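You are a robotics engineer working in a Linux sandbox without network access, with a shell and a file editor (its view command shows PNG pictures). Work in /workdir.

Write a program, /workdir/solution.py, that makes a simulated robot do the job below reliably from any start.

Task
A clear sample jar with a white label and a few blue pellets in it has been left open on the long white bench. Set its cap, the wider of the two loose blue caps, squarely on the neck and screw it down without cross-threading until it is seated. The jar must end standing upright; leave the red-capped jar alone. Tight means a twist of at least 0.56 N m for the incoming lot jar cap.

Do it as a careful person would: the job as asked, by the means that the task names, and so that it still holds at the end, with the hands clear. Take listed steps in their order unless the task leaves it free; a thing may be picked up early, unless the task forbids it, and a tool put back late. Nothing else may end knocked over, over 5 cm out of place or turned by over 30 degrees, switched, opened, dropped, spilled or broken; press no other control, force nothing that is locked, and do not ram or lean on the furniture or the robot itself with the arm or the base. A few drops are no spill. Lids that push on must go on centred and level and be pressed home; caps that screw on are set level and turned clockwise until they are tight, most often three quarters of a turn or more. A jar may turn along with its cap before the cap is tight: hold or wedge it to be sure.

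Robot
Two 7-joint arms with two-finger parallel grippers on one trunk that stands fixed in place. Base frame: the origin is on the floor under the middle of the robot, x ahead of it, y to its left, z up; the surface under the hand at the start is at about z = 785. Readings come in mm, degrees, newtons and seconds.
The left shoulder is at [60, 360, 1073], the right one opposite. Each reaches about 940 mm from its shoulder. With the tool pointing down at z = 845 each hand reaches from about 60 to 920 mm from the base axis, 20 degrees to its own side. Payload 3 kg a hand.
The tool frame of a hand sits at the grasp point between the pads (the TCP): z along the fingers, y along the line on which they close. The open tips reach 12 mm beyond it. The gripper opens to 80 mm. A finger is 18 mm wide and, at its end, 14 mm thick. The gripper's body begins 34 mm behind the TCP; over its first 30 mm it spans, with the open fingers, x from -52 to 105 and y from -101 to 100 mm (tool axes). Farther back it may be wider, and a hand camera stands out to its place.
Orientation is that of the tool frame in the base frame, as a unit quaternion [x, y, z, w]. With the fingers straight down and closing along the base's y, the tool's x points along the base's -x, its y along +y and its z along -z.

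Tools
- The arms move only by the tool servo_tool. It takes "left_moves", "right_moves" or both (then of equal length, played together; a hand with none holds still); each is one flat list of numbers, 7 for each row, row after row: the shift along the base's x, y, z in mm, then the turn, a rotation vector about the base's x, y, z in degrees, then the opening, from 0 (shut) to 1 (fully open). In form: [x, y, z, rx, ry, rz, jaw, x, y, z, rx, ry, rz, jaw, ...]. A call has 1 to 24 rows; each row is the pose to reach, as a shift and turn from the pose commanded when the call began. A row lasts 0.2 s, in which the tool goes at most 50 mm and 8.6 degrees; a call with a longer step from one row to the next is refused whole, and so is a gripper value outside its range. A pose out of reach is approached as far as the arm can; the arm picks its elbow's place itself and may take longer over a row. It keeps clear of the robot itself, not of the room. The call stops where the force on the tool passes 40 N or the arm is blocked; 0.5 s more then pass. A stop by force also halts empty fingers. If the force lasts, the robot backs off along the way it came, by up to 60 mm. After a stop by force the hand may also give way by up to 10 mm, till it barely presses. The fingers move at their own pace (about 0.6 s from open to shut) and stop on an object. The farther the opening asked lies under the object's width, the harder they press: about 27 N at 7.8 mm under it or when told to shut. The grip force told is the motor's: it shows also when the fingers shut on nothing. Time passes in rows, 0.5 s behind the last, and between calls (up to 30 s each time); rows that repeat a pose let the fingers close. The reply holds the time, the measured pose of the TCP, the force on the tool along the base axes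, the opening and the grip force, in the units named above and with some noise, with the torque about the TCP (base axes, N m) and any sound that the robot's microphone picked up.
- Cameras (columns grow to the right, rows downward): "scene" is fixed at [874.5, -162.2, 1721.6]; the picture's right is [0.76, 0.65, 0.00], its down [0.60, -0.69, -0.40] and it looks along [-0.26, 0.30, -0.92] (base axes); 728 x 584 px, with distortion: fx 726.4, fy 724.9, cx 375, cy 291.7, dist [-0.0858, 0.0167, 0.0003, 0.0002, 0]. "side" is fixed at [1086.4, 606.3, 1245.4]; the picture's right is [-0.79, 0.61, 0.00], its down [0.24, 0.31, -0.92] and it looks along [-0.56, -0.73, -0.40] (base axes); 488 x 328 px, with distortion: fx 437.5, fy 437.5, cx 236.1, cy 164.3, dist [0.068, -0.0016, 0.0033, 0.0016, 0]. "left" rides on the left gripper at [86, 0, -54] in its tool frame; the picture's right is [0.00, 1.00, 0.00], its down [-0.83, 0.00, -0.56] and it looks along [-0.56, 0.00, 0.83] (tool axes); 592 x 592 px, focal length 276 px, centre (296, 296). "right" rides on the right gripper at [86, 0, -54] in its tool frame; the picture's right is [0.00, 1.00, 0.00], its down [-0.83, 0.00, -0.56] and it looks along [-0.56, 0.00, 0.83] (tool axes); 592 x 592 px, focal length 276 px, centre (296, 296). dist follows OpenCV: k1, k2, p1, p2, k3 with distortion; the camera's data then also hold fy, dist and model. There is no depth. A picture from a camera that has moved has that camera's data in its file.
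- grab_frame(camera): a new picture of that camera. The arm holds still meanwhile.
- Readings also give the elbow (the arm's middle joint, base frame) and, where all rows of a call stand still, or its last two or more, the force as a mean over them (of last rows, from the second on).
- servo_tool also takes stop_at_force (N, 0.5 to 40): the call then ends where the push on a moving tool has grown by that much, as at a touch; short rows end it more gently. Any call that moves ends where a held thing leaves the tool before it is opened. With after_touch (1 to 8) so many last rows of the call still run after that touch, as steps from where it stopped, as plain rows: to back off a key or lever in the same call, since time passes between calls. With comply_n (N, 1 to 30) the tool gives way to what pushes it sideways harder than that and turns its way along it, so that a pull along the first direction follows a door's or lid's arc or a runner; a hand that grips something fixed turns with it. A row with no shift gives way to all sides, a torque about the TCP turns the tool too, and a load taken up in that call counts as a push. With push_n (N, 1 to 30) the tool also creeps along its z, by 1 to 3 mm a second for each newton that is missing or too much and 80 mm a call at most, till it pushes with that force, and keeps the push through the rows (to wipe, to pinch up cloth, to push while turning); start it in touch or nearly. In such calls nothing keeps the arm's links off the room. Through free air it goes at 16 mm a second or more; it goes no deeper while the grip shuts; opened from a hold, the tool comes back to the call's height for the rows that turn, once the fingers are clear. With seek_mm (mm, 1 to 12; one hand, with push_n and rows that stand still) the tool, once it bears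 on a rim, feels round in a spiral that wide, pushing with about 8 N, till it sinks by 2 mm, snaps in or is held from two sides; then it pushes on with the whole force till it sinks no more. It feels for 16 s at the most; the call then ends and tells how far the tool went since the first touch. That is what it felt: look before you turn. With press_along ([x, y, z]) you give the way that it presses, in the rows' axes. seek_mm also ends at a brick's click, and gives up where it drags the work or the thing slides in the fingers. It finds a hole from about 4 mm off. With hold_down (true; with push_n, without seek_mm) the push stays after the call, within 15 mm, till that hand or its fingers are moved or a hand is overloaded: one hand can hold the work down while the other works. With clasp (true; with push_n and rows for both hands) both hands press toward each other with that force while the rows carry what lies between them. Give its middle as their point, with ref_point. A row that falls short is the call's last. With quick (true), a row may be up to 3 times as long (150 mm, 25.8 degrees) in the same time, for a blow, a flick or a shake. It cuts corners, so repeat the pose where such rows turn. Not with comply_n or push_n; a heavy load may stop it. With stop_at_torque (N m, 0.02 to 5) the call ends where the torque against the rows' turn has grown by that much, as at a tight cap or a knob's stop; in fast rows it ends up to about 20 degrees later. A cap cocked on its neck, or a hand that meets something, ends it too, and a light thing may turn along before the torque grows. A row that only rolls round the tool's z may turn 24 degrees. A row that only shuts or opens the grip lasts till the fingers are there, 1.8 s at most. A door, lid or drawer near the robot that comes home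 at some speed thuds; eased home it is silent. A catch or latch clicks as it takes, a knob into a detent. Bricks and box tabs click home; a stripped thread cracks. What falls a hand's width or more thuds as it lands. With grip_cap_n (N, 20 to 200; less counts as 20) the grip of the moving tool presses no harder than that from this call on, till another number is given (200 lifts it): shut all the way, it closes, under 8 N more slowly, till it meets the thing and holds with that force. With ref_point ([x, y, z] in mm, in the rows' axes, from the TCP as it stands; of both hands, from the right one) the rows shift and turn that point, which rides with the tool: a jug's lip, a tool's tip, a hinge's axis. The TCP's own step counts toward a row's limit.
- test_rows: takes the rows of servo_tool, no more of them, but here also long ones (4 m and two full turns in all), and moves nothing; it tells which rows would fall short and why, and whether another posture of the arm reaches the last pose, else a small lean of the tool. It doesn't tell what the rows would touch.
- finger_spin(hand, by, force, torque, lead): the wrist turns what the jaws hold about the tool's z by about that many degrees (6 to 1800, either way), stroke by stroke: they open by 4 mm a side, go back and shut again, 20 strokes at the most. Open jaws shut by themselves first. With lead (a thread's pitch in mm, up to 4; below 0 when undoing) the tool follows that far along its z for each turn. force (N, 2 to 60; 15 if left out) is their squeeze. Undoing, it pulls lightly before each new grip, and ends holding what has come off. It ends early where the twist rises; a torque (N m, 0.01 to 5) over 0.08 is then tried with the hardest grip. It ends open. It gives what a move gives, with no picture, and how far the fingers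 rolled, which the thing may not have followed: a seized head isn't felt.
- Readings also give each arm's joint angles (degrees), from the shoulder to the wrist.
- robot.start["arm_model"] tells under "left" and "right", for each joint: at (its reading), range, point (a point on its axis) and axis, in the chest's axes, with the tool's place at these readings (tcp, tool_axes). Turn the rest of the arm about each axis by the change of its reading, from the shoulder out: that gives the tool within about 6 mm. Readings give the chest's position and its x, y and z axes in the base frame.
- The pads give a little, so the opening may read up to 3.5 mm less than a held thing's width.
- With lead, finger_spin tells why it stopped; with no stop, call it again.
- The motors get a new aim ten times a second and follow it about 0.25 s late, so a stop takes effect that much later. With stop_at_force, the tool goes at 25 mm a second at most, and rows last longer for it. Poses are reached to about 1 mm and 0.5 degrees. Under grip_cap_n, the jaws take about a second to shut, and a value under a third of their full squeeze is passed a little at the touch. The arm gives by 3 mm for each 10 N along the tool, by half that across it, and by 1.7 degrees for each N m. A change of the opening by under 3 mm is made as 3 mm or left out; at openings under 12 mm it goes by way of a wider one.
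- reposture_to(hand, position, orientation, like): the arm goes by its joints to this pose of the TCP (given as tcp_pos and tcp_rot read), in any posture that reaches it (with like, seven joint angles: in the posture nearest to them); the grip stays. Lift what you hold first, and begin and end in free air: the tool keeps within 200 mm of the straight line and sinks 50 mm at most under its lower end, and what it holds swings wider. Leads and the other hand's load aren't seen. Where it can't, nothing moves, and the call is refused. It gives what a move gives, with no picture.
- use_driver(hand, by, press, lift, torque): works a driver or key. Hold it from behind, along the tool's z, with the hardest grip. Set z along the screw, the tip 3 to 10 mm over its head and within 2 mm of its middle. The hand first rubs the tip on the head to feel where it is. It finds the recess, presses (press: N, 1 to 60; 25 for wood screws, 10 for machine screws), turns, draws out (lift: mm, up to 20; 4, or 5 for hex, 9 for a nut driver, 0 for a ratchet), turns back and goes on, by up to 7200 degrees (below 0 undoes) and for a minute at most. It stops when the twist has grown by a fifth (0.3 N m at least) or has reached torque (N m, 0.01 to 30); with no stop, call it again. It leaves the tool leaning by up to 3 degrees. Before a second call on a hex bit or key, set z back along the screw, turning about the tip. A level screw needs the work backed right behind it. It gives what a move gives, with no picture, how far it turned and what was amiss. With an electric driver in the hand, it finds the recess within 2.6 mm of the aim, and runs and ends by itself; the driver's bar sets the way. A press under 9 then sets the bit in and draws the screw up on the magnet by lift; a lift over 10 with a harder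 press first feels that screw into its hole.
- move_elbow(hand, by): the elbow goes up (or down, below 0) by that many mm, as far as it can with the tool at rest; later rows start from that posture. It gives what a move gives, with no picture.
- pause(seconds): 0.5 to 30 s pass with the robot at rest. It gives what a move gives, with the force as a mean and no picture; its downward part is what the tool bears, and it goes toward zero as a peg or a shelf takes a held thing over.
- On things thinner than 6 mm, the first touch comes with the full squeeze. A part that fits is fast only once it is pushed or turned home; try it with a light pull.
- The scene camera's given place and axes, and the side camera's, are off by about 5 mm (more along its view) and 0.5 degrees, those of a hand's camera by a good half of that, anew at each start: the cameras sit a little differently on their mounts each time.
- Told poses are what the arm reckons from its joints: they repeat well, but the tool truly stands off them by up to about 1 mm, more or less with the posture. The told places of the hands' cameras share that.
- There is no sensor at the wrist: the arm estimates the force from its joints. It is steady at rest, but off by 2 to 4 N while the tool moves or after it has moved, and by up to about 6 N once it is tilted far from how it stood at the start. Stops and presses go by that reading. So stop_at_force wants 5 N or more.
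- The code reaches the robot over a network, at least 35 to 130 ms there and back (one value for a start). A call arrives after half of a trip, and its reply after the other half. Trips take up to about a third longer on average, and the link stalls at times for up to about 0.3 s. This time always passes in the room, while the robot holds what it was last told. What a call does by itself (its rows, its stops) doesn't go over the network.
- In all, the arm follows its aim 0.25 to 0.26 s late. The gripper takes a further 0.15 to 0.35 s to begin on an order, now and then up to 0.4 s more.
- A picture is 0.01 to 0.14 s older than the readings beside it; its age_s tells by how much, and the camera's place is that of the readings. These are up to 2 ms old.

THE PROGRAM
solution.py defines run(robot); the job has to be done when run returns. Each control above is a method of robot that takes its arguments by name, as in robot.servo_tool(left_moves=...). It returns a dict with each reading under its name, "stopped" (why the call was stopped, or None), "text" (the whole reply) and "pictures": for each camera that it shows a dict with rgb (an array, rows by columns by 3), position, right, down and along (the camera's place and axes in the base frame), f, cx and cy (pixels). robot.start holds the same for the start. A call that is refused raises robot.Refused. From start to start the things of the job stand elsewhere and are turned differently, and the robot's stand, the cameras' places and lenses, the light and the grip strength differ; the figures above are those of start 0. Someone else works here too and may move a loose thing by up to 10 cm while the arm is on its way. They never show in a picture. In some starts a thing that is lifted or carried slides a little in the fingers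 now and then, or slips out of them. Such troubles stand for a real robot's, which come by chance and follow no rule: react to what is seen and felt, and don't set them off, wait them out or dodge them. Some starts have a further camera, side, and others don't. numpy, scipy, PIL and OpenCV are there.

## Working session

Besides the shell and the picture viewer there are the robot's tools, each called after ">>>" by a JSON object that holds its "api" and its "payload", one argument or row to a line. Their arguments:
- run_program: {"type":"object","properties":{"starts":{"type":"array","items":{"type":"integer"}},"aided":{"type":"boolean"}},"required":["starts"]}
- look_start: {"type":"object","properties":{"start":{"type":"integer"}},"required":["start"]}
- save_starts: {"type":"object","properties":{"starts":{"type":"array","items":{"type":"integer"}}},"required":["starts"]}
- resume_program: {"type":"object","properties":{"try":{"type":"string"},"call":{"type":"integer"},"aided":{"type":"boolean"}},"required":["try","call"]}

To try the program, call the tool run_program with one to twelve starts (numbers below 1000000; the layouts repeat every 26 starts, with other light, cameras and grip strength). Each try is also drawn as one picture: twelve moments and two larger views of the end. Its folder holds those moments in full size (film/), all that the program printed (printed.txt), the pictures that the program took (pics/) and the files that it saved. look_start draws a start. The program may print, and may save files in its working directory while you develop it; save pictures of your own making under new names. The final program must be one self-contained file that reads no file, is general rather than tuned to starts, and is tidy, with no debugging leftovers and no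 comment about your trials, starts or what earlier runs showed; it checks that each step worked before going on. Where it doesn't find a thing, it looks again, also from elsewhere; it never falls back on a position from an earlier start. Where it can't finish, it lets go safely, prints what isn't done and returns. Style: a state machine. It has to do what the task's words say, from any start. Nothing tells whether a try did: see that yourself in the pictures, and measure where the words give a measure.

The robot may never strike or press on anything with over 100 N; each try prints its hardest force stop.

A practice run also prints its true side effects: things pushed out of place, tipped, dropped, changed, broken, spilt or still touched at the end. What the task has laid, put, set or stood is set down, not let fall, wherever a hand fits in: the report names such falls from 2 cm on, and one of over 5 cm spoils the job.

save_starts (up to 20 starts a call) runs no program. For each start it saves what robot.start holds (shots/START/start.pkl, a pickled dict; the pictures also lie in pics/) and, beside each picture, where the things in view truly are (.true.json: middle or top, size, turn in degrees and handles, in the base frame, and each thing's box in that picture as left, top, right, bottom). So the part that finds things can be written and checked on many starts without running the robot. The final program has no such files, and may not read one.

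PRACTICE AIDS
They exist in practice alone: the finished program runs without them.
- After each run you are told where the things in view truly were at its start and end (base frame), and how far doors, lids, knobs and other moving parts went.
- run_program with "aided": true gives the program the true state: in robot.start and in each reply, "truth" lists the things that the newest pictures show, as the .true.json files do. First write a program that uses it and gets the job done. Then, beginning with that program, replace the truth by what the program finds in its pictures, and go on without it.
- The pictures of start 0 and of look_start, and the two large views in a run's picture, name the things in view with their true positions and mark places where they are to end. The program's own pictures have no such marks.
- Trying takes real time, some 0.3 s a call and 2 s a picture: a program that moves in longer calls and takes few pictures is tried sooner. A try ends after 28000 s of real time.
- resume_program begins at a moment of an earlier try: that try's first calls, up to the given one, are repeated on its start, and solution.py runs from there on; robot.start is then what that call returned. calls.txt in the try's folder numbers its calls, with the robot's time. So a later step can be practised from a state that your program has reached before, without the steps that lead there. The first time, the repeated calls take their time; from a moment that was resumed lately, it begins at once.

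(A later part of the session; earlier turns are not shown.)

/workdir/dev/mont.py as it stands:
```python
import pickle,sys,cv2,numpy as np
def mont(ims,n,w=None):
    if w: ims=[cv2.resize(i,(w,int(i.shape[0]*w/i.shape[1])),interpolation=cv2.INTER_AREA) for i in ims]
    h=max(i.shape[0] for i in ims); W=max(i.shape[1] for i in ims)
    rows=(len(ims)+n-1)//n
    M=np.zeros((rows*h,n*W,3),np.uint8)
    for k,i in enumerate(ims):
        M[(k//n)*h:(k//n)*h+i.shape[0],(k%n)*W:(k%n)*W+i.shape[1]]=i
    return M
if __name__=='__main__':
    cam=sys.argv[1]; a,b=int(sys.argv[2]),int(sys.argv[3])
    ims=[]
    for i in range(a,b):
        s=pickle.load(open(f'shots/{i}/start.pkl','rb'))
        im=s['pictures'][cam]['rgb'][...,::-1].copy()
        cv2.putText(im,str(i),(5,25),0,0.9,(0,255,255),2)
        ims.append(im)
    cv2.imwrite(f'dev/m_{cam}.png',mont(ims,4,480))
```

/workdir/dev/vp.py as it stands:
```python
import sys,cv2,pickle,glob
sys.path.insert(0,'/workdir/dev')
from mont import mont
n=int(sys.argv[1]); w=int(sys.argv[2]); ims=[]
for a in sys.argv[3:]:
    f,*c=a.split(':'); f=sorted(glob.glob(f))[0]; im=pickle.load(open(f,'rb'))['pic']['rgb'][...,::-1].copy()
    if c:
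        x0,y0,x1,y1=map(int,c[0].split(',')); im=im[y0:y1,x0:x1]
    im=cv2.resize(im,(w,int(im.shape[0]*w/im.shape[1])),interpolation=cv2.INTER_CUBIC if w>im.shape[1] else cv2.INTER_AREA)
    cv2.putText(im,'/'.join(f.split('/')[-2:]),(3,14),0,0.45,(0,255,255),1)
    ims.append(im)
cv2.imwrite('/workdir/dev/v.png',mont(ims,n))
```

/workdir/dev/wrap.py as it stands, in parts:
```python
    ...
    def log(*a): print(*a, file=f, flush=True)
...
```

```bash
cd /workdir && python - <<'E'
import re,numpy as np
L=open('runs/020_start8/log.txt').read().split('\n')
base=None;out=[]
for i,l in enumerate(L):
    if 'TEXT' in l: print(l)
    m=re.search(r'twist_signs \[(.*?)\] (\S+)',l)
    if m:
        v=np.array([float(x) for x in m[1].split()])
        if 'ref_point' not in L[i-1]: base=v; print('stroke')
        else: out=[m[2],(v-base).astype(int),int((v-base).mean())]
    m=re.search(r'JAR \[.*?\] y(-?\d+) t(\d+) CAP \[.*?\] y(-?\d+) t(\d+)',l)
    if m: print('  ',*out,'jar',m[1],'cap',m[3],'rel',(-90-int(m[3])+122+int(m[1]))%360); out=[]
E
```

```text
   jar -126 cap 3 rel 263
stroke
   83.0 [  1 -11  -1] -3 jar -126 cap 3 rel 263
   83.8 [-38 -44 -36] -39 jar -125 cap 4 rel 263
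   84.8 [-54 -66 -60] -60 jar -124 cap 5 rel 263
   86.5 [-24 -49 -45] -39 jar -123 cap 7 rel 262
   88.0 [-39 -74 -60] -57 jar -121 cap 8 rel 263
   88.8 [-65 -96 -91] -84 jar -120 cap 9 rel 263
   90.2 [ -85 -118 -106] -103 jar -119 cap 10 rel 263
   91.6 [ -86 -111 -101] -99 jar -119 cap 12 rel 261
   93.2 [ -89 -104  -91] -94 jar -119 cap 13 rel 260
   95.3 [-61 -91 -81] -77 jar -119 cap 15 rel 258
   96.8 [-68 -85 -73] -75 jar -119 cap 17 rel 256
   98.4 [-64 -73 -73] -70 jar -119 cap 18 rel 255
   99.9 [-55 -68 -62] -61 jar -120 cap 20 rel 252
   101.7 [-47 -55 -52] -51 jar -120 cap 22 rel 250
   jar -121 cap 21 rel 250
stroke
   118.6 [60 56 59] 58 jar -122 cap 18 rel 252
   115.1 [69 66 72] 69 jar -122 cap 14 rel 256
   111.4 [71 85 90] 82 jar -122 cap 11 rel 259
   107.4 [104 108 100] 104 jar -122 cap 7 rel 263
   103.6 [100  97 113] 103 jar -122 cap 3 rel 267
   99.6 [ 95  93 113] 100 jar -122 cap -1 rel 271
   96.0 [128 136 150] 138 jar -126 cap -5 rel 271
   91.9 [112 122 129] 121 jar -129 cap -8 rel 271
   88.1 [124 148 150] 140 jar -133 cap -12 rel 271
   85.1 [147 172 175] 164 jar -134 cap -13 rel 271
   80.6 [138 165 172] 158 jar -134 cap -13 rel 271
   jar -131 cap -9 rel 270
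stroke
   119.5 [118  94 108] 106 jar -133 cap -12 rel 271
   116.3 [168 142 142] 150 jar -134 cap -13 rel 271
   112.1 [176 139 141] 152 jar -134 cap -13 rel 271
   108.3 [195 147 154] 165 jar -134 cap -13 rel 271
   103.5 [151 122 123] 132 jar -134 cap -12 rel 270
   100.1 [173 149 140] 154 jar -134 cap -13 rel 271
   95.5 [146 114 118] 126 jar -133 cap -12 rel 271
   91.2 [128 104 102] 111 jar -133 cap -12 rel 271
   88.0 [172 151 143] 155 jar -134 cap -13 rel 271
   84.4 [196 180 157] 177 jar -134 cap -13 rel 271
   80.5 [180 184 175] 179 jar -135 cap -13 rel 270
   jar -132 cap -10 rel 270
stroke
   120.0 [ 96  92 102] 96 jar -133 cap -12 rel 271
   116.3 [130 122 135] 129 jar -134 cap -13 rel 271
   112.6 [155 130 149] 144 jar -134 cap -13 rel 271
   108.8 [176 139 165] 160 jar -134 cap -13 rel 271
   104.6 [168 127 149] 148 jar -134 cap -13 rel 271
   100.0 [120  91 116] 109 jar -134 cap -12 rel 270
   95.6 [104  93 106] 101 jar -134 cap -12 rel 270
   92.0 [124 113 125] 120 jar -134 cap -13 rel 271
   88.5 [146 146 149] 147 jar -135 cap -13 rel 270
   85.0 [184 182 190] 185 jar -135 cap -14 rel 271
   80.4 [138 146 144] 142 jar -135 cap -13 rel 270
   jar -132 cap -10 rel 270
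```

```bash
cd /workdir && grep -H cap_slide runs/019*/log.txt | sed 's/runs.019_//; s/.log.txt: *> cap_slide//' | awk '{printf "%s | ", $0} NR%4==0{print ""}'; echo; sed -n '/== pick_cap/,/== run_down/p' runs/019_start1/log.txt | cut -c1-130; grep -H 'choose_' runs/019*/log.txt | sed 's/runs.019_//; s/.log.txt: *> choose_//' | tr '\n' ' '; grep -A3 'SET_CAP\|lost its hold' runs/014_start0/printed.txt | head
```

```text
start1 [ 0.4  0.2 -0.5] 144.8 | start1 [ 0.5  0.4 -0.6] 144.9 | start1 [ 0.5  0.4 -0.6] 144.9 | start1 [ 0.5  0.4 -0.6] 144.9 | 
start10 [ 0.2  0.4 -0.2] 144.9 | start10 [ 0.2  0.2 -0.3] 144.9 | start11 [-0.1  0.2  0. ] 144.8 | start11 [0.  0.1 0. ] 144.9 | 
start12 [ 0.3 -0.1 -0.4] 145.0 | start12 [ 0.3 -0.1 -0.4] 145.0 | start13 [ 0.1  0.1 -0.3] 145.2 | start13 [ 0.2  0.1 -0.3] 145.3 | 
start2 [-0.2  0.   0.1] 144.7 | start2 [0. 0. 0.] 144.7 | start3 [-0.2  0.2  0. ] 145.2 | start3 [-0.3  0.2  0.2] 145.3 | 
start5 [ 0.1  0.2 -0.3] 145.0 | start5 [ 0.1  0.1 -0.3] 144.8 | start6 [ 0.   0.1 -0.2] 144.7 | start6 [ 0.   0.1 -0.2] 144.8 | 
start7 [-0.1  0.1 -0.2] 144.8 | start7 [-0.1  0.1 -0.2] 145.0 | start8 [0.  0.5 0. ] 145.0 | start8 [-0.1  0.6  0.1] 145.0 | 
start9 [-0.2  0.1  0. ] 145.1 | start9 [-0.2  0.2  0. ] 145.2 | 
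== pick_cap
    t56.0 r n12 [ 719.8 -199.8  925.9] F [0.5 0.4 0.3] gap 80.0 0.0 [] 
  pic10 right JAR [720   0 827] y-55 t0 CAP [ 721 -199  792] y-90 t0
   > find_cap [ 720.8 -200.2]
  pic11 left JAR [720   0 827] y-55 t0 CAP [ 721 -199  792] y-90 t0
   > find_open_jar [721.5   2. ]
    t57.8 r n3 [ 721.1 -200.3  839.7] F [ 0.2 -0.4  0.2] gap 80.0 0.0 [] 
  pic12 right JAR [720   0 827] y-55 t0 CAP [ 721 -199  792] y-90 t0
   > find_cap [ 720.6 -199.8]
    t60.2 r n1 [ 720.2 -200.3  800. ] F [-0.1 -0.9  0.3] gap 80.0 0.0 ['stop_at_force'] 
  pic13 right JAR [720   0 827] y-55 t0 CAP [ 721 -199  792] y-90 t0
    t63.4 r n12 [ 720.3 -199.   799.7] F [-0.3  0.3  1.5] gap 80.0 0.1 [] 
    t65.5 r n2 [ 720.8 -199.4  799.9] F [-0.5  0.2  1.4] gap 54.8 38.6 [] 
  pic14 right JAR [720   0 827] y-55 t0 CAP [ 721 -199  793] y-90 t0
   > crossing [ 720.4 -200.2]
== set_cap
    t67.5 r n5 [ 720.9 -199.2  898.8] F [ 1.  -0.1  0.3] gap 54.8 38.8 [] 
    t69.8 r n8 [720.5  -1.3 898.6] F [ 1.2 -0.4  1.6] gap 54.8 39.6 [] 
  pic15 left JAR [720   0 827] y-55 t0 CAP [721  -1 892] y-91 t0
   > find_open_jar [722.2   1.6]
  pic16 right JAR [720   0 827] y-55 t0 CAP [721  -1 892] y-91 t0
   > cap_slide [ 0.4  0.2 -0.5] 144.8
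    t71.1 r n1 [720.4  -1.8 895.8] F [ 1.4 -0.5  1.6] gap 54.8 38.8 [] 
    t71.9 r n1 [719.8  -0.9 891.2] F [ 1.  -0.4  1.7] gap 54.8 38.6 [] 
    t72.6 r n1 [721.1  -1.3 886.9] F [ 0.3 -0.3  1.4] gap 54.8 38.5 [] 
    t74.2 r n8 [720.7  -0.7 884.5] F [0.1 0.  1.8] gap 54.8 38.8 ['stop_at_force'] stopped in row 5 (right hand): the force on the
  pic17 right JAR [720   0 828] y-55 t0 CAP [721  -1 878] y-91 t0
   > cap_slide [ 0.5  0.4 -0.6] 144.9
    t75.3 r n1 [720.6  -0.9 892.3] F [0.1 0.2 0.4] gap 54.8 38.8 [] 
    t76.0 r n1 [720.8  -1.  899.2] F [ 0.6  0.1 -0.2] gap 54.8 38.2 [] 
  pic18 left JAR [720   0 827] y-55 t0 CAP [721  -1 892] y-91 t0
   > find_open_jar [722.6   1.4]
  pic19 right JAR [720   0 827] y-55 t0 CAP [721  -1 892] y-91 t0
   > cap_slide [ 0.5  0.4 -0.6] 144.9
    t77.3 r n1 [720.6  -1.  895.4] F [0.5 1.  0.3] gap 54.8 38.5 [] 
    t78.1 r n1 [720.8  -1.2 891.5] F [0.5 0.8 1.2] gap 54.8 38.3 [] 
    t78.9 r n1 [720.9  -0.9 887.7] F [-0.4  0.6  1.4] gap 54.8 39.0 [] 
    t80.9 r n8 [720.3  -1.2 876.2] F [-0.6 -0.1  1.1] gap 54.8 37.9 ['stop_at_force'] stopped in row 7 (right hand): the force on 
  pic20 right JAR [720  -1 828] y-55 t0 CAP [721  -1 869] y-91 t0
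   > cap_slide [ 0.5  0.4 -0.6] 144.9
== run_down
start1work_place [720.   0.] 0.0 start1cap_grip (40, 12) 0.0 start10work_place [720.   0.] 0.0 start10cap_grip (40, 0) 0.0 start11work_place [720.   0.] -0.1 start11cap_grip (90, 0) -0.1 start12work_place [720.   0.] -0.2 start12cap_grip (40, 0) -0.2 start13work_place [720.   0.] 0.0 start13cap_grip (40, 0) 0.0 start2work_place [720.   0.] 0.0 start2cap_grip (40, 0) 0.0 start3work_place [720.   0.] 0.0 start3cap_grip (40, 0) 0.0 start5work_place [720.   0.] 0.0 start5cap_grip (40, 0) 0.0 start6work_place [720.   0.] 0.0 start6cap_grip (40, 0) 0.0 start7work_place [720.   0.] 0.0 start7cap_grip (40, 0) 0.0 start8work_place [720.   0.] 0.0 start8cap_grip (40, 0) 0.0 start9work_place [720.   0.] 0.1 start9cap_grip (40, 0) 0.1 SET_CAP: the cap has slid in the fingers
SET_CAP: the cap has slid in the fingers
SET_CAP: the cap has slid in the fingers
SET_CAP: the cap has slid in the fingers
SET_CAP: the cap has slid in the fingers
SET_CAP: the cap has slid in the fingers
SET_CAP: the cap has slid in the fingers
SET_CAP: the cap has slid in the fingers
SET_CAP: the right hand lost its hold
PARK_CAP: the right hand lost its hold
```

```bash
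cd /workdir && cat dev/main.py dev/wrap.py > solution.py
```

```text
(no output)
```

>>> {"api": "run_program", "payload": {
  "starts": [40,41,42,43,44,45,46,47,48,49,50,51]
}}

```text
start 40: the program ran to its end; ended at 134 s after 107 calls; force stops 0; side effects: none; picture: runs/021_start40/film.png
truly, at the start (base frame, mm): incoming lot jar middle [839.0, 161.0, 827.0], turned -108.0 degrees; incoming lot jar cap middle [780.0, -100.0, 792.0], turned -90.0 degrees
truly, at the end (base frame, mm): incoming lot jar middle [840.0, 162.0, 827.0], turned -120.0 degrees; incoming lot jar cap middle [840.0, 162.0, 866.0], turned -10.0 degrees; test bar middle [950.0, 506.0, 831.0], turned -90.0 degrees; hardness tester power switch middle [1080.0, 309.0, 974.0], turned to -0.0 degrees (shut 0.0, open 24.0); plain bar rack middle [950.0, 540.0, 800.0], turned -90.0 degrees; test block middle [1025.0, 200.0, 791.0], turned 60.0 degrees; hardness tester knob middle [1100.0, 370.0, 966.0], slid to -0.0 (shut 0.0, open 28.0); test block middle [1025.0, 140.0, 791.0], turned 78.0 degrees; retain jar cap middle [895.0, -435.0, 856.0], turned -90.0 degrees; hardness tester middle [1133.0, 355.0, 935.0], turned -90.0 degrees; retain jar middle [895.0, -435.0, 822.0], turned -90.0 degrees; test block middle [1025.0, 80.0, 791.0], turned 96.0 degrees; test plaque middle [1110.0, 180.0, 787.0], turned -75.0 degrees; notched bar middle [950.0, 679.0, 831.0], turned -90.0 degrees; test plaque middle [1110.0, 100.0, 787.0], turned -75.0 degrees; moulded cap middle [930.0, -500.0, 794.0], turned -90.0 degrees
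truly, parts that move: hardness tester power switch turns from 0 (shut) to 24 (open) degrees: -0 at the start, -0 to -0 on the way, -0 at the end; hardness tester knob slides from 0 (shut) to 28 (open) mm: -0 at the start, -0 to -0 on the way, -0 at the end; thickness gauge power switch turns from 0 (shut) to 24 (open) degrees: -0 at the start, -0 to -0 on the way, -0 at the end; specimen drawer slides from 0 (shut) to 410 (open) mm: 0 at the start, 0 to 0 on the way, 0 at the end; gauge top drawer slides from 0 (shut) to 410 (open) mm: 0 at the start, 0 to 0 on the way, 0 at the end; gloss meter button slides from 0 (shut) to 4 (open) mm: -0 at the start, -0 to -0 on the way, -0 at the end; colour meter power switch turns from 0 (shut) to 24 (open) degrees: -0 at the start, -0 to -0 on the way, -0 at the end; colour meter start button slides from 0 (shut) to 4 (open) mm: -0 at the start, -0 to -0 on the way, -0 at the end
Done: the cap is tight and the jar stands upright in its place.

start 41: the program ran to its end; ended at 126 s after 101 calls; force stops 0; side effects: none; picture: runs/021_start41/film.png
truly, at the start (base frame, mm): incoming lot jar middle [819.0, 32.0, 827.0], turned 77.0 degrees; incoming lot jar cap middle [780.0, -150.0, 792.0], turned -90.0 degrees
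truly, at the end (base frame, mm): incoming lot jar middle [818.0, 32.0, 827.0], turned 75.0 degrees; incoming lot jar cap middle [818.0, 32.0, 866.0], turned 2.0 degrees; test block middle [1025.0, 150.0, 791.0], turned 60.0 degrees; test block middle [1025.0, 90.0, 791.0], turned 78.0 degrees; hardness tester power switch middle [1080.0, 259.0, 974.0], turned to -0.0 degrees (shut 0.0, open 24.0); test bar middle [950.0, 456.0, 831.0], turned -90.0 degrees; test block middle [1025.0, 30.0, 791.0], turned 96.0 degrees; hardness tester knob middle [1100.0, 320.0, 966.0], slid to -0.0 (shut 0.0, open 28.0); test bar middle [950.0, 490.0, 831.0], turned -90.0 degrees; retain jar cap middle [895.0, -485.0, 856.0], turned -90.0 degrees; plain bar rack middle [950.0, 490.0, 800.0], turned -90.0 degrees; test plaque middle [1110.0, 130.0, 787.0], turned -75.0 degrees; retain jar middle [895.0, -485.0, 822.0], turned -90.0 degrees; hardness tester middle [1133.0, 305.0, 935.0], turned -90.0 degrees; test bar middle [950.0, 524.0, 831.0], turned -90.0 degrees; gauge top drawer middle [807.0, -80.0, 666.0], slid to 0.0 (shut 0.0, open 410.0)
truly, parts that move: hardness tester power switch turns from 0 (shut) to 24 (open) degrees: -0 at the start, -0 to -0 on the way, -0 at the end; hardness tester knob slides from 0 (shut) to 28 (open) mm: -0 at the start, -0 to -0 on the way, -0 at the end; gauge top drawer slides from 0 (shut) to 410 (open) mm: 0 at the start, 0 to 0 on the way, 0 at the end; gloss meter button slides from 0 (shut) to 4 (open) mm: -0 at the start, -0 to -0 on the way, -0 at the end; colour meter power switch turns from 0 (shut) to 24 (open) degrees: -0 at the start, -0 to -0 on the way, -0 at the end; gauge third drawer slides from 0 (shut) to 410 (open)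 mm: 0 at the start, 0 to 0 on the way, 0 at the end; colour meter start button slides from 0 (shut) to 4 (open) mm: -0 at the start, -0 to -0 on the way, -0 at the end; colour meter calibrate button slides from 0 (shut) to 4 (open) mm: -0 at the start, -0 to -0 on the way, -0 at the end
Done: the cap is tight and the jar stands upright in its place.

start 42: the program ran to its end; ended at 125 s after 103 calls; force stops 0; side effects: none; picture: runs/021_start42/film.png
truly, at the start (base frame, mm): incoming lot jar middle [827.0, 83.0, 827.0], turned 79.0 degrees; incoming lot jar cap middle [830.0, -100.0, 792.0], turned -90.0 degrees
truly, at the end (base frame, mm): incoming lot jar middle [828.0, 83.0, 827.0], turned 74.0 degrees; incoming lot jar cap middle [828.0, 83.0, 866.0], turned 1.0 degrees; test block middle [1075.0, 200.0, 791.0], turned 60.0 degrees; test block middle [1075.0, 140.0, 791.0], turned 78.0 degrees; test bar middle [1000.0, 506.0, 831.0], turned -90.0 degrees; test block middle [1075.0, 80.0, 791.0], turned 96.0 degrees; test bar middle [1000.0, 540.0, 831.0], turned -90.0 degrees; retain jar cap middle [945.0, -435.0, 856.0], turned -90.0 degrees; plain bar rack middle [1000.0, 540.0, 800.0], turned -90.0 degrees; gauge top drawer middle [857.0, -30.0, 666.0], slid to 0.0 (shut 0.0, open 410.0); retain jar middle [945.0, -435.0, 822.0], turned -90.0 degrees; test bar middle [1000.0, 574.0, 831.0], turned -90.0 degrees; test plaque middle [1160.0, 180.0, 787.0], turned -75.0 degrees; hardness tester middle [1183.0, 355.0, 935.0], turned -90.0 degrees; test plaque middle [1160.0, 100.0, 787.0], turned -75.0 degrees; sample cup middle [1120.0, -10.0, 821.0], turned -90.0 degrees
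truly, parts that move: hardness tester knob slides from 0 (shut) to 28 (open) mm: -0 at the start, -0 to -0 on the way, -0 at the end; gauge top drawer slides from 0 (shut) to 410 (open) mm: 0 at the start, 0 to 0 on the way, 0 at the end; gloss meter button slides from 0 (shut) to 4 (open) mm: -0 at the start, -0 to -0 on the way, -0 at the end; colour meter power switch turns from 0 (shut) to 24 (open) degrees: -0 at the start, -0 to -0 on the way, -0 at the end; colour meter start button slides from 0 (shut) to 4 (open) mm: -0 at the start, -0 to -0 on the way, -0 at the end; colour meter calibrate button slides from 0 (shut) to 4 (open) mm: -0 at the start, -0 to -0 on the way, -0 at the end
Done: the cap is tight and the jar stands upright in its place.

start 43: the program ran to its end; ended at 123 s after 105 calls; force stops 0; side effects: none; picture: runs/021_start43/film.png
truly, at the start (base frame, mm): incoming lot jar middle [822.0, 21.0, 827.0], turned -170.0 degrees; incoming lot jar cap middle [830.0, -150.0, 792.0], turned -90.0 degrees
truly, at the end (base frame, mm): incoming lot jar middle [823.0, 21.0, 827.0], turned 180.0 degrees; incoming lot jar cap middle [823.0, 21.0, 866.0], turned -6.0 degrees; test block middle [1075.0, 150.0, 791.0], turned 60.0 degrees; test block middle [1075.0, 90.0, 791.0], turned 78.0 degrees; test block middle [1075.0, 30.0, 791.0], turned 96.0 degrees; gauge top drawer middle [857.0, -80.0, 666.0], slid to 0.0 (shut 0.0, open 410.0); plain bar rack middle [1000.0, 490.0, 800.0], turned -90.0 degrees; retain jar cap middle [945.0, -485.0, 856.0], turned -90.0 degrees; test plaque middle [1160.0, 130.0, 787.0], turned -75.0 degrees; retain jar middle [945.0, -485.0, 822.0], turned -90.0 degrees;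 hardness tester middle [1183.0, 305.0, 935.0], turned -90.0 degrees; test plaque middle [1160.0, 50.0, 787.0], turned -75.0 degrees; sample cup middle [1120.0, -60.0, 821.0], turned -90.0 degrees; gloss meter button middle [1030.0, -170.0, 859.0], slid to -0.0 (shut 0.0, open 4.0)
truly, parts that move: gauge top drawer slides from 0 (shut) to 410 (open) mm: 0 at the start, 0 to 0 on the way, 0 at the end; hardness tester knob slides from 0 (shut) to 28 (open) mm: -0 at the start, -0 to -0 on the way, -0 at the end; gloss meter button slides from 0 (shut) to 4 (open) mm: -0 at the start, -0 to -0 on the way, -0 at the end; colour meter power switch turns from 0 (shut) to 24 (open) degrees: -0 at the start, -0 to -0 on the way, -0 at the end; colour meter start button slides from 0 (shut) to 4 (open) mm: -0 at the start, -0 to -0 on the way, -0 at the end; gauge third drawer slides from 0 (shut) to 410 (open) mm: 0 at the start, 0 to 0 on the way, 0 at the end
Done: the cap is tight and the jar stands upright in its place.

start 44: the program ran to its end; ended at 123 s after 101 calls; force stops 0; side effects: none; picture: runs/021_start44/film.png
truly, at the start (base frame, mm): incoming lot jar middle [841.0, 102.0, 827.0], turned -112.0 degrees; incoming lot jar cap middle [780.0, -50.0, 792.0], turned -90.0 degrees; retain jar cap middle [895.0, -385.0, 856.0], turned -90.0 degrees; retain jar middle [895.0, -385.0, 822.0], turned -90.0 degrees; gloss meter button middle [980.0, -70.0, 859.0], slid to -0.0 (shut 0.0, open 4.0); colour meter power switch middle [1005.0, -183.0, 829.0], turned to -0.0 degrees (shut 0.0, open 24.0); gloss meter middle [980.0, -70.0, 820.0], turned -90.0 degrees; colour meter start button middle [1006.0, -326.0, 830.0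], slid to -0.0 (shut 0.0, open 4.0); colour meter calibrate button middle [1050.0, -355.0, 899.0], slid to -0.0 (shut 0.0, open 4.0); moulded cap middle [930.0, -450.0, 794.0], turned -90.0 degrees
truly, at the end (base frame, mm): incoming lot jar middle [842.0, 102.0, 827.0], turned -120.0 degrees; incoming lot jar cap middle [842.0, 102.0, 866.0], turned -1.0 degrees; test block middle [1025.0, 250.0, 791.0], turned 60.0 degrees; test block middle [1025.0, 190.0, 791.0], turned 78.0 degrees; test block middle [1025.0, 130.0, 791.0], turned 96.0 degrees; hardness tester power switch middle [1080.0, 359.0, 974.0], turned to -0.0 degrees (shut 0.0, open 24.0); retain jar cap middle [895.0, -385.0, 856.0], turned -90.0 degrees; retain jar middle [895.0, -385.0, 822.0], turned -90.0 degrees; hardness tester knob middle [1100.0, 420.0, 966.0], slid to -0.0 (shut 0.0, open 28.0); test plaque middle [1110.0, 230.0, 787.0], turned -75.0 degrees; gauge top drawer middle [807.0, 20.0, 666.0], slid to 0.0 (shut 0.0, open 410.0); test plaque middle [1110.0, 150.0, 787.0], turned -75.0 degrees; hardness tester middle [1133.0, 405.0, 935.0], turned -90.0 degrees; sample cup middle [1070.0, 40.0, 821.0], turned -90.0 degrees; plain bar rack middle [950.0, 590.0, 800.0], turned -90.0 degrees; gloss meter button middle [980.0, -70.0, 859.0], slid to -0.0 (shut 0.0, open 4.0)
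truly, parts that move: gloss meter button slides from 0 (shut) to 4 (open) mm: -0 at the start, -0 to -0 on the way, -0 at the end; colour meter power switch turns from 0 (shut) to 24 (open) degrees: -0 at the start, -0 to -0 on the way, -0 at the end; colour meter start button slides from 0 (shut) to 4 (open) mm: -0 at the start, -0 to -0 on the way, -0 at the end; colour meter calibrate button slides from 0 (shut) to 4 (open) mm: -0 at the start, -0 to -0 on the way, -0 at the end; hardness tester power switch turns from 0 (shut) to 24 (open) degrees: -0 at the start, -0 to -0 on the way, -0 at the end; hardness tester knob slides from 0 (shut) to 28 (open) mm: -0 at the start, -0 to -0 on the way, -0 at the end; gauge top drawer slides from 0 (shut) to 410 (open) mm: 0 at the start, 0 to 0 on the way, 0 at the end
Done: the cap is tight and the jar stands upright in its place.

start 45: the program ran to its end; ended at 142 s after 108 calls; force stops 0; side effects: none; picture: runs/021_start45/film.png
truly, at the start (base frame, mm): incoming lot jar middle [796.0, 74.0, 827.0], turned 55.0 degrees; incoming lot jar cap middle [730.0, -150.0, 792.0], turned -90.0 degrees
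truly, at the end (base frame, mm): incoming lot jar middle [797.0, 74.0, 827.0], turned 42.0 degrees; incoming lot jar cap middle [797.0, 74.0, 866.0], turned -12.0 degrees; test bar middle [900.0, 456.0, 831.0], turned -90.0 degrees; test block middle [975.0, 150.0, 791.0], turned 60.0 degrees; test block middle [975.0, 90.0, 791.0], turned 78.0 degrees; test bar middle [900.0, 490.0, 831.0], turned -90.0 degrees; plain bar rack middle [900.0, 490.0, 800.0], turned -90.0 degrees; retain jar cap middle [845.0, -485.0, 856.0], turned -90.0 degrees; test bar middle [900.0, 524.0, 831.0], turned -90.0 degrees; test block middle [975.0, 30.0, 791.0], turned 96.0 degrees; retain jar middle [845.0, -485.0, 822.0], turned -90.0 degrees; hardness tester middle [1083.0, 305.0, 935.0], turned -90.0 degrees; test plaque middle [1060.0, 130.0, 787.0], turned -75.0 degrees; gloss meter button middle [930.0, -170.0, 859.0], slid to -0.0 (shut 0.0, open 4.0); colour meter power switch middle [955.0, -283.0, 829.0], turned to -0.0 degrees (shut 0.0, open 24.0); gloss meter middle [930.0, -170.0, 820.0], turned -90.0 degrees
truly, parts that move: hardness tester knob slides from 0 (shut) to 28 (open) mm: -0 at the start, -0 to -0 on the way, -0 at the end; gauge top drawer slides from 0 (shut) to 410 (open) mm: 0 at the start, 0 to 0 on the way, 0 at the end; specimen drawer slides from 0 (shut) to 410 (open) mm: 0 at the start, 0 to 0 on the way, 0 at the end; gloss meter button slides from 0 (shut) to 4 (open) mm: -0 at the start, -0 to -0 on the way, -0 at the end; colour meter power switch turns from 0 (shut) to 24 (open) degrees: -0 at the start, -0 to -0 on the way, -0 at the end; colour meter start button slides from 0 (shut) to 4 (open) mm: -0 at the start, -0 to -0 on the way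, -0 at the end; colour meter calibrate button slides from 0 (shut) to 4 (open) mm: -0 at the start, -0 to -0 on the way, -0 at the end
Done: the cap is tight and the jar stands upright in its place.

start 46: the program ran to its end; ended at 127 s after 100 calls; force stops 0; side effects: none; picture: runs/021_start46/film.png
truly, at the start (base frame, mm): incoming lot jar middle [832.0, -60.0, 827.0], turned 84.0 degrees; hardness tester power switch middle [1080.0, 259.0, 974.0], turned to -0.0 degrees (shut 0.0, open 24.0); incoming lot jar cap middle [780.0, -150.0, 792.0], turned -90.0 degrees; retain jar cap middle [895.0, -485.0, 856.0], turned -90.0 degrees
truly, at the end (base frame, mm): incoming lot jar middle [832.0, -58.0, 827.0], turned 82.0 degrees; incoming lot jar cap middle [832.0, -58.0, 866.0], turned 3.0 degrees; test block middle [1025.0, 90.0, 791.0], turned 78.0 degrees; test block middle [1025.0, 150.0, 791.0], turned 60.0 degrees; test block middle [1025.0, 30.0, 791.0], turned 96.0 degrees; gauge top drawer middle [807.0, -80.0, 666.0], slid to 0.0 (shut 0.0, open 410.0); hardness tester power switch middle [1080.0, 259.0, 974.0], turned to -0.0 degrees (shut 0.0, open 24.0); gloss meter button middle [980.0, -170.0, 859.0], slid to -0.0 (shut 0.0, open 4.0); sample cup middle [1070.0, -60.0, 821.0], turned -90.0 degrees; test plaque middle [1110.0, 130.0, 787.0], turned -75.0 degrees; gloss meter middle [980.0, -170.0, 820.0], turned -90.0 degrees; test plaque middle [1110.0, 50.0, 787.0], turned -75.0 degrees; retain jar cap middle [895.0, -485.0, 856.0], turned -90.0 degrees; retain jar middle [895.0, -485.0, 822.0], turned -90.0 degrees; hardness tester knob middle [1100.0, 320.0, 966.0], slid to -0.0 (shut 0.0, open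 28.0); test bar middle [950.0, 456.0, 831.0], turned -90.0 degrees
truly, parts that move: hardness tester power switch turns from 0 (shut) to 24 (open) degrees: -0 at the start, -0 to -0 on the way, -0 at the end; gauge top drawer slides from 0 (shut) to 410 (open) mm: 0 at the start, 0 to 0 on the way, 0 at the end; gloss meter button slides from 0 (shut) to 4 (open) mm: -0 at the start, -0 to -0 on the way, -0 at the end; hardness tester knob slides from 0 (shut) to 28 (open) mm: -0 at the start, -0 to -0 on the way, -0 at the end; colour meter power switch turns from 0 (shut) to 24 (open) degrees: -0 at the start, -0 to -0 on the way, -0 at the end; colour meter start button slides from 0 (shut) to 4 (open) mm: -0 at the start, -0 to -0 on the way, -0 at the end; colour meter calibrate button slides from 0 (shut) to 4 (open) mm: -0 at the start, -0 to -0 on the way, -0 at the end
Done: the cap is tight and the jar stands upright in its place.

start 47: the program ran to its end; ended at 131 s after 102 calls; force stops 0; side effects: none; picture: runs/021_start47/film.png
truly, at the start (base frame, mm): incoming lot jar middle [808.0, 42.0, 827.0], turned -158.0 degrees; incoming lot jar cap middle [730.0, -150.0, 792.0], turned -90.0 degrees; retain jar cap middle [845.0, -485.0, 856.0], turned -90.0 degrees
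truly, at the end (base frame, mm): incoming lot jar middle [808.0, 44.0, 827.0], turned -165.0 degrees; incoming lot jar cap middle [808.0, 44.0, 866.0], turned -2.0 degrees; test block middle [975.0, 150.0, 791.0], turned 60.0 degrees; test block middle [975.0, 90.0, 791.0], turned 78.0 degrees; test bar middle [900.0, 456.0, 831.0], turned -90.0 degrees; test block middle [975.0, 30.0, 791.0], turned 96.0 degrees; retain jar cap middle [845.0, -485.0, 856.0], turned -90.0 degrees; test bar middle [900.0, 490.0, 831.0], turned -90.0 degrees; test plaque middle [1060.0, 130.0, 787.0], turned -75.0 degrees; plain bar rack middle [900.0, 490.0, 800.0], turned -90.0 degrees; hardness tester middle [1083.0, 305.0, 935.0], turned -90.0 degrees; retain jar middle [845.0, -485.0, 822.0], turned -90.0 degrees; test bar middle [900.0, 524.0, 831.0], turned -90.0 degrees; gloss meter button middle [930.0, -170.0, 859.0], slid to -0.0 (shut 0.0, open 4.0); test plaque middle [1060.0, 50.0, 787.0], turned -75.0 degrees; colour meter power switch middle [955.0, -283.0, 829.0], turned to -0.0 degrees (shut 0.0, open 24.0)
truly, parts that move: hardness tester power switch turns from 0 (shut) to 24 (open) degrees: -0 at the start, -0 to -0 on the way, -0 at the end; hardness tester knob slides from 0 (shut) to 28 (open) mm: -0 at the start, -0 to -0 on the way, -0 at the end; gauge top drawer slides from 0 (shut) to 410 (open) mm: 0 at the start, 0 to 0 on the way, 0 at the end; gloss meter button slides from 0 (shut) to 4 (open) mm: -0 at the start, -0 to -0 on the way, -0 at the end; colour meter power switch turns from 0 (shut) to 24 (open) degrees: -0 at the start, -0 to -0 on the way, -0 at the end; colour meter start button slides from 0 (shut) to 4 (open) mm: -0 at the start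, -0 to -0 on the way, -0 at the end; colour meter calibrate button slides from 0 (shut) to 4 (open) mm: -0 at the start, -0 to -0 on the way, -0 at the end
Done: the cap is tight and the jar stands upright in its place.

start 48: the program ran to its end; ended at 139 s after 119 calls; force stops 0; side effects: none; picture: runs/021_start48/film.png
truly, at the start (base frame, mm): incoming lot jar middle [920.0, 107.0, 827.0], turned -50.0 degrees; incoming lot jar cap middle [830.0, -100.0, 792.0], turned -90.0 degrees
truly, at the end (base frame, mm): incoming lot jar middle [919.0, 107.0, 827.0], turned -61.0 degrees; incoming lot jar cap middle [919.0, 107.0, 866.0], turned 21.0 degrees; test block middle [1075.0, 200.0, 791.0], turned 60.0 degrees; test block middle [1075.0, 140.0, 791.0], turned 78.0 degrees; test block middle [1075.0, 80.0, 791.0], turned 96.0 degrees; hardness tester power switch middle [1130.0, 309.0, 974.0], turned to -0.0 degrees (shut 0.0, open 24.0); test bar middle [1000.0, 506.0, 831.0], turned -90.0 degrees; gauge top drawer middle [857.0, -30.0, 666.0], slid to 0.0 (shut 0.0, open 410.0); retain jar cap middle [945.0, -435.0, 856.0], turned -90.0 degrees; hardness tester knob middle [1150.0, 370.0, 966.0], slid to -0.0 (shut 0.0, open 28.0); test bar middle [1000.0, 540.0, 831.0], turned -90.0 degrees; test plaque middle [1160.0, 180.0, 787.0], turned -75.0 degrees; plain bar rack middle [1000.0, 540.0, 800.0], turned -90.0 degrees; retain jar middle [945.0, -435.0, 822.0], turned -90.0 degrees; test plaque middle [1160.0, 100.0, 787.0], turned -75.0 degrees; test bar middle [1000.0, 574.0, 831.0], turned -90.0 degrees
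truly, parts that move: hardness tester power switch turns from 0 (shut) to 24 (open) degrees: -0 at the start, -0 to -0 on the way, -0 at the end; gauge top drawer slides from 0 (shut) to 410 (open) mm: 0 at the start, 0 to 0 on the way, 0 at the end; hardness tester knob slides from 0 (shut) to 28 (open) mm: -0 at the start, -0 to -0 on the way, -0 at the end; gloss meter button slides from 0 (shut) to 4 (open) mm: -0 at the start, -0 to -0 on the way, -0 at the end; colour meter power switch turns from 0 (shut) to 24 (open) degrees: -0 at the start, -0 to -0 on the way, -0 at the end; colour meter start button slides from 0 (shut) to 4 (open) mm: -0 at the start, -0 to -0 on the way, -0 at the end; colour meter calibrate button slides from 0 (shut) to 4 (open) mm: -0 at the start, -0 to -0 on the way, -0 at the end
Done: the cap is tight and the jar stands upright in its place.

start 49: the program ran to its end; ended at 125 s after 102 calls; force stops 0; side effects: none; picture: runs/021_start49/film.png
truly, at the start (base frame, mm): incoming lot jar middle [823.0, 27.0, 827.0], turned 92.0 degrees; incoming lot jar cap middle [730.0, -100.0, 792.0], turned -90.0 degrees; retain jar cap middle [845.0, -435.0, 856.0], turned -90.0 degrees; gloss meter button middle [930.0, -120.0, 859.0], slid to -0.0 (shut 0.0, open 4.0); retain jar middle [845.0, -435.0, 822.0], turned -90.0 degrees; gloss meter middle [930.0, -120.0, 820.0], turned -90.0 degrees; colour meter power switch middle [955.0, -233.0, 829.0], turned to -0.0 degrees (shut 0.0, open 24.0)
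truly, at the end (base frame, mm): incoming lot jar middle [823.0, 26.0, 827.0], turned 90.0 degrees; incoming lot jar cap middle [823.0, 26.0, 866.0], turned 0.0 degrees; test block middle [975.0, 200.0, 791.0], turned 60.0 degrees; test block middle [975.0, 140.0, 791.0], turned 78.0 degrees; test block middle [975.0, 80.0, 791.0], turned 96.0 degrees; retain jar cap middle [845.0, -435.0, 856.0], turned -90.0 degrees; test plaque middle [1060.0, 180.0, 787.0], turned -75.0 degrees; retain jar middle [845.0, -435.0, 822.0], turned -90.0 degrees; test plaque middle [1060.0, 100.0, 787.0], turned -75.0 degrees; sample cup middle [1020.0, -10.0, 821.0], turned -90.0 degrees; hardness tester middle [1083.0, 355.0, 935.0], turned -90.0 degrees; gloss meter button middle [930.0, -120.0, 859.0], slid to -0.0 (shut 0.0, open 4.0); gloss meter middle [930.0, -120.0, 820.0], turned -90.0 degrees; colour meter power switch middle [955.0, -233.0, 829.0], turned to -0.0 degrees (shut 0.0, open 24.0); colour meter start button middle [956.0, -376.0, 830.0], slid to -0.0 (shut 0.0, open 4.0); moulded cap middle [880.0, -500.0, 794.0], turned -90.0 degrees
truly, parts that move: gloss meter button slides from 0 (shut) to 4 (open) mm: -0 at the start, -0 to -0 on the way, -0 at the end; colour meter power switch turns from 0 (shut) to 24 (open) degrees: -0 at the start, -0 to -0 on the way, -0 at the end; hardness tester power switch turns from 0 (shut) to 24 (open) degrees: -0 at the start, -0 to -0 on the way, -0 at the end; hardness tester knob slides from 0 (shut) to 28 (open) mm: -0 at the start, -0 to -0 on the way, -0 at the end; gauge top drawer slides from 0 (shut) to 410 (open) mm: 0 at the start, 0 to 0 on the way, 0 at the end; colour meter start button slides from 0 (shut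) to 4 (open) mm: -0 at the start, -0 to -0 on the way, -0 at the end; colour meter calibrate button slides from 0 (shut) to 4 (open) mm: -0 at the start, -0 to -0 on the way, -0 at the end
Done: the cap is tight and the jar stands upright in its place.

start 50: the program ran to its end; ended at 145 s after 156 calls; force stops 0; side effects: none; picture: runs/021_start50/film.png
truly, at the start (base frame, mm): incoming lot jar middle [760.0, 102.0, 827.0], turned 42.0 degrees; incoming lot jar cap middle [730.0, -100.0, 792.0], turned -90.0 degrees; gloss meter button middle [930.0, -120.0, 859.0], slid to -0.0 (shut 0.0, open 4.0); retain jar cap middle [845.0, -435.0, 856.0], turned -90.0 degrees; gloss meter middle [930.0, -120.0, 820.0], turned -90.0 degrees; colour meter power switch middle [955.0, -233.0, 829.0], turned to -0.0 degrees (shut 0.0, open 24.0); retain jar middle [845.0, -435.0, 822.0], turned -90.0 degrees
truly, at the end (base frame, mm): incoming lot jar middle [762.0, 102.0, 827.0], turned 32.0 degrees; incoming lot jar cap middle [762.0, 102.0, 866.0], turned -3.0 degrees; retain jar cap middle [845.0, -435.0, 856.0], turned -90.0 degrees; test block middle [975.0, 200.0, 791.0], turned 60.0 degrees; test bar middle [900.0, 506.0, 831.0], turned -90.0 degrees; retain jar middle [845.0, -435.0, 822.0], turned -90.0 degrees; test block middle [975.0, 140.0, 791.0], turned 78.0 degrees; test bar middle [900.0, 540.0, 831.0], turned -90.0 degrees; test block middle [975.0, 80.0, 791.0], turned 96.0 degrees; plain bar rack middle [900.0, 540.0, 800.0], turned -90.0 degrees; test bar middle [900.0, 574.0, 831.0], turned -90.0 degrees; colour meter power switch middle [955.0, -233.0, 829.0], turned to -0.0 degrees (shut 0.0, open 24.0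); colour meter start button middle [956.0, -376.0, 830.0], slid to -0.0 (shut 0.0, open 4.0); test plaque middle [1060.0, 180.0, 787.0], turned -75.0 degrees; gloss meter button middle [930.0, -120.0, 859.0], slid to -0.0 (shut 0.0, open 4.0); hardness tester middle [1083.0, 355.0, 935.0], turned -90.0 degrees
truly, parts that move: gloss meter button slides from 0 (shut) to 4 (open) mm: -0 at the start, -0 to -0 on the way, -0 at the end; colour meter power switch turns from 0 (shut) to 24 (open) degrees: -0 at the start, -0 to -0 on the way, -0 at the end; hardness tester power switch turns from 0 (shut) to 24 (open) degrees: -0 at the start, -0 to -0 on the way, -0 at the end; hardness tester knob slides from 0 (shut) to 28 (open) mm: -0 at the start, -0 to -0 on the way, -0 at the end; gauge top drawer slides from 0 (shut) to 410 (open) mm: 0 at the start, 0 to 0 on the way, 0 at the end; colour meter start button slides from 0 (shut) to 4 (open) mm: -0 at the start, -0 to -0 on the way, -0 at the end; colour meter calibrate button slides from 0 (shut) to 4 (open) mm: -0 at the start, -0 to -0 on the way, -0 at the end
PARK_CAP: the jar is not where it was
FETCH_JAR: the jar is not where it was
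FETCH_JAR: the jar is not where it was
FETCH_JAR: the jar is not where it was
FETCH_JAR: the jar is not where it was
SURVEY: the jar is not where it was
FETCH_JAR: the jar is not where it was
FETCH_JAR: the jar is not where it was
SURVEY: the jar is not where it was
Done: the cap is tight and the jar stands upright in its place.

start 51: the program ran to its end; ended at 131 s after 101 calls; force stops 0; side effects: none; picture: runs/021_start51/film.png
truly, at the start (base frame, mm): incoming lot jar middle [806.0, 148.0, 827.0], turned -118.0 degrees; incoming lot jar cap middle [780.0, -100.0, 792.0], turned -90.0 degrees; retain jar cap middle [895.0, -435.0, 856.0], turned -90.0 degrees; gloss meter button middle [980.0, -120.0, 859.0], slid to -0.0 (shut 0.0, open 4.0); retain jar middle [895.0, -435.0, 822.0], turned -90.0 degrees; gloss meter middle [980.0, -120.0, 820.0], turned -90.0 degrees; colour meter power switch middle [1005.0, -233.0, 829.0], turned to -0.0 degrees (shut 0.0, open 24.0)
truly, at the end (base frame, mm): incoming lot jar middle [807.0, 143.0, 827.0], turned -123.0 degrees; incoming lot jar cap middle [807.0, 143.0, 866.0], turned -2.0 degrees; test block middle [1025.0, 200.0, 791.0], turned 60.0 degrees; hardness tester power switch middle [1080.0, 309.0, 974.0], turned to -0.0 degrees (shut 0.0, open 24.0); retain jar cap middle [895.0, -435.0, 856.0], turned -90.0 degrees; test block middle [1025.0, 140.0, 791.0], turned 78.0 degrees; hardness tester knob middle [1100.0, 370.0, 966.0], slid to -0.0 (shut 0.0, open 28.0); retain jar middle [895.0, -435.0, 822.0], turned -90.0 degrees; test block middle [1025.0, 80.0, 791.0], turned 96.0 degrees; hardness tester middle [1133.0, 355.0, 935.0], turned -90.0 degrees; test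 plaque middle [1110.0, 180.0, 787.0], turned -75.0 degrees; moulded cap middle [930.0, -500.0, 794.0], turned -90.0 degrees; colour meter power switch middle [1005.0, -233.0, 829.0], turned to -0.0 degrees (shut 0.0, open 24.0); gloss meter button middle [980.0, -120.0, 859.0], slid to -0.0 (shut 0.0, open 4.0); colour meter start button middle [1006.0, -376.0, 830.0], slid to -0.0 (shut 0.0, open 4.0); test plaque middle [1110.0, 100.0, 787.0], turned -75.0 degrees
truly, parts that move: gloss meter button slides from 0 (shut) to 4 (open) mm: -0 at the start, -0 to -0 on the way, -0 at the end; colour meter power switch turns from 0 (shut) to 24 (open) degrees: -0 at the start, -0 to -0 on the way, -0 at the end; hardness tester power switch turns from 0 (shut) to 24 (open) degrees: -0 at the start, -0 to -0 on the way, -0 at the end; hardness tester knob slides from 0 (shut) to 28 (open) mm: -0 at the start, -0 to -0 on the way, -0 at the end; specimen drawer slides from 0 (shut) to 410 (open) mm: 0 at the start, 0 to 0 on the way, 0 at the end; thickness gauge power switch turns from 0 (shut) to 24 (open) degrees: -0 at the start, -0 to -0 on the way, -0 at the end; gauge top drawer slides from 0 (shut) to 410 (open) mm: 0 at the start, 0 to 0 on the way, 0 at the end; colour meter start button slides from 0 (shut) to 4 (open) mm: -0 at the start, -0 to -0 on the way, -0 at the end
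Done: the cap is tight and the jar stands upright in its place.
```

```bash
cd /workdir && python dev/sum.py 021 | cut -c1-170; grep -v '^    t' runs/021_start50/log.txt | head -60 | cut -c1-100 | tr '\n' ';'; echo; grep 'find_open' runs/021_start51/log.txt | tr '\n' ';'; python dev/vp.py 4 400 'runs/021_start50/v02_*:200,100,400,300' 'runs/021_start50/v04_*:200,100,400,300' 'runs/021_start50/v02_*' 'runs/021_start50/v04_*' 'runs/021_start51/v02_*:200,100,400,300' 'runs/021_start51/v07_*:150,120,450,420' 'runs/021_start51/v02_*' 'runs/021_start51/v07_*'
```

```text
021_start40    grip 30.0 sets 1 rel None lvl 857.0 | 7 9 3 18 32 52 77 86 100 | 112 111 [120 109 106]
021_start41    grip 43.3 sets 1 rel None lvl 857.6 | 5 6 17 40 63 72 80 88 102 [108 105  94]
021_start42    grip 34.1 sets 1 rel None lvl 857.8 | 6 12 24 28 55 77 86 105 [122 106  89]
021_start43    grip 34.6 sets 1 rel None lvl 858.4 | 5 13 11 27 43 64 83 91 92 103 [ 90 111 108]
021_start44    grip 27.5 sets 1 rel None lvl 858.6 | 12 7 21 32 45 67 80 92 99 [ 79 118 100]
021_start45    grip 37.7 sets 1 rel None lvl 857.6 | 5 0 11 13 37 62 71 89 94 95 | 100 97 [ 92  97 102]
021_start46    grip 34.3 sets 1 rel None lvl 858.8 | 8 5 23 47 70 78 91 108 [116 102 107]
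021_start47    grip 28.0 sets 1 rel None lvl 857.4 | 5 -3 0 25 39 61 79 85 90 105 [ 90 111 115]
021_start48    grip 28.1 sets 1 rel None lvl 858.6 | 1 2 -1 31 50 61 67 84 78 95 | 99 98 [105  91  99]
021_start49    grip 33.3 sets 1 rel None lvl 857.8 | -7 -3 6 30 60 66 75 88 98 101 [110  92 102]
021_start50    grip 45.4 sets 1 rel None lvl 857.8 | 6 8 11 27 52 67 83 91 101 [100 104 101] park_cap:'the jar is not where it was') fetch_jar:'the jar is not where it wa
021_start51    grip 27.0 sets 1 rel None lvl 861.6 | 5 0 6 19 53 71 80 89 102 [111  95 102]
== survey;  pic01 scene JAR - CAP -;   > find_open_jar [758.5 105.1];   > find_cap [730.3 -92.9];   > choose_work_place [720.   0.] -0.3;  pic02 left JAR - CAP -;   > find_open_jar [760.9 103.6];== park_cap;   > choose_cap_grip (40, 0) -0.3;  pic03 right JAR - CAP -;   > find_cap [ 729.7 -101.3];  pic04 left JAR - CAP -;   > find_open_jar None;!! Setback('the jar is not where it was');== recover;== survey;  pic05 scene JAR - CAP -;   > find_open_jar [758.5 105. ];   > find_cap [730.8 -92.7];  pic06 left JAR - CAP -;   > find_open_jar [761.1 103. ];== park_cap;   > choose_cap_grip (40, 0) 55.4;  pic07 right JAR - CAP -;   > find_cap [ 729.6 -101.9];  pic08 left JAR - CAP -;   > find_open_jar [761.  103.7];  pic09 right JAR - CAP -;   > find_cap [ 729.8 -101.5];== fetch_jar;  pic10 left JAR - CAP -;   > find_open_jar None;!! Setback('the jar is not where it was');== recover;== survey;  pic11 scene JAR - CAP -;   > find_open_jar [758.6 105.1];   > find_cap [ 723.9 -190.6];  pic12 left JAR - CAP -;   > find_open_jar [761.2 103. ];== park_cap;== fetch_jar;  pic13 left JAR - CAP -;   > find_open_jar None;!! Setback('the jar is not where it was');== recover;== survey;  pic14 scene JAR - CAP -;   > find_open_jar [758.5 105.1];   >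 find_cap [ 723.9 -190.6];  pic15 left JAR - CAP -;   > find_open_jar [761.2 103.1];== park_cap;== fetch_jar;  pic16 left JAR - CAP -;   > find_open_jar None;!! Setback('the jar is not where it was');== recover;== survey;  pic17 scene JAR - CAP -;
   > find_open_jar [797.2 152.4];   > find_open_jar [805.  148.2];   > find_open_jar [805.  148.2];   > find_open_jar [805.  147.9];   > find_open_jar [806.  146.8];   > find_open_jar [717.3   4.2];   > find_open_jar [718.2   3.6];   > find_open_jar [718.8   1. ];   > find_open_jar [719.4   1. ];
```

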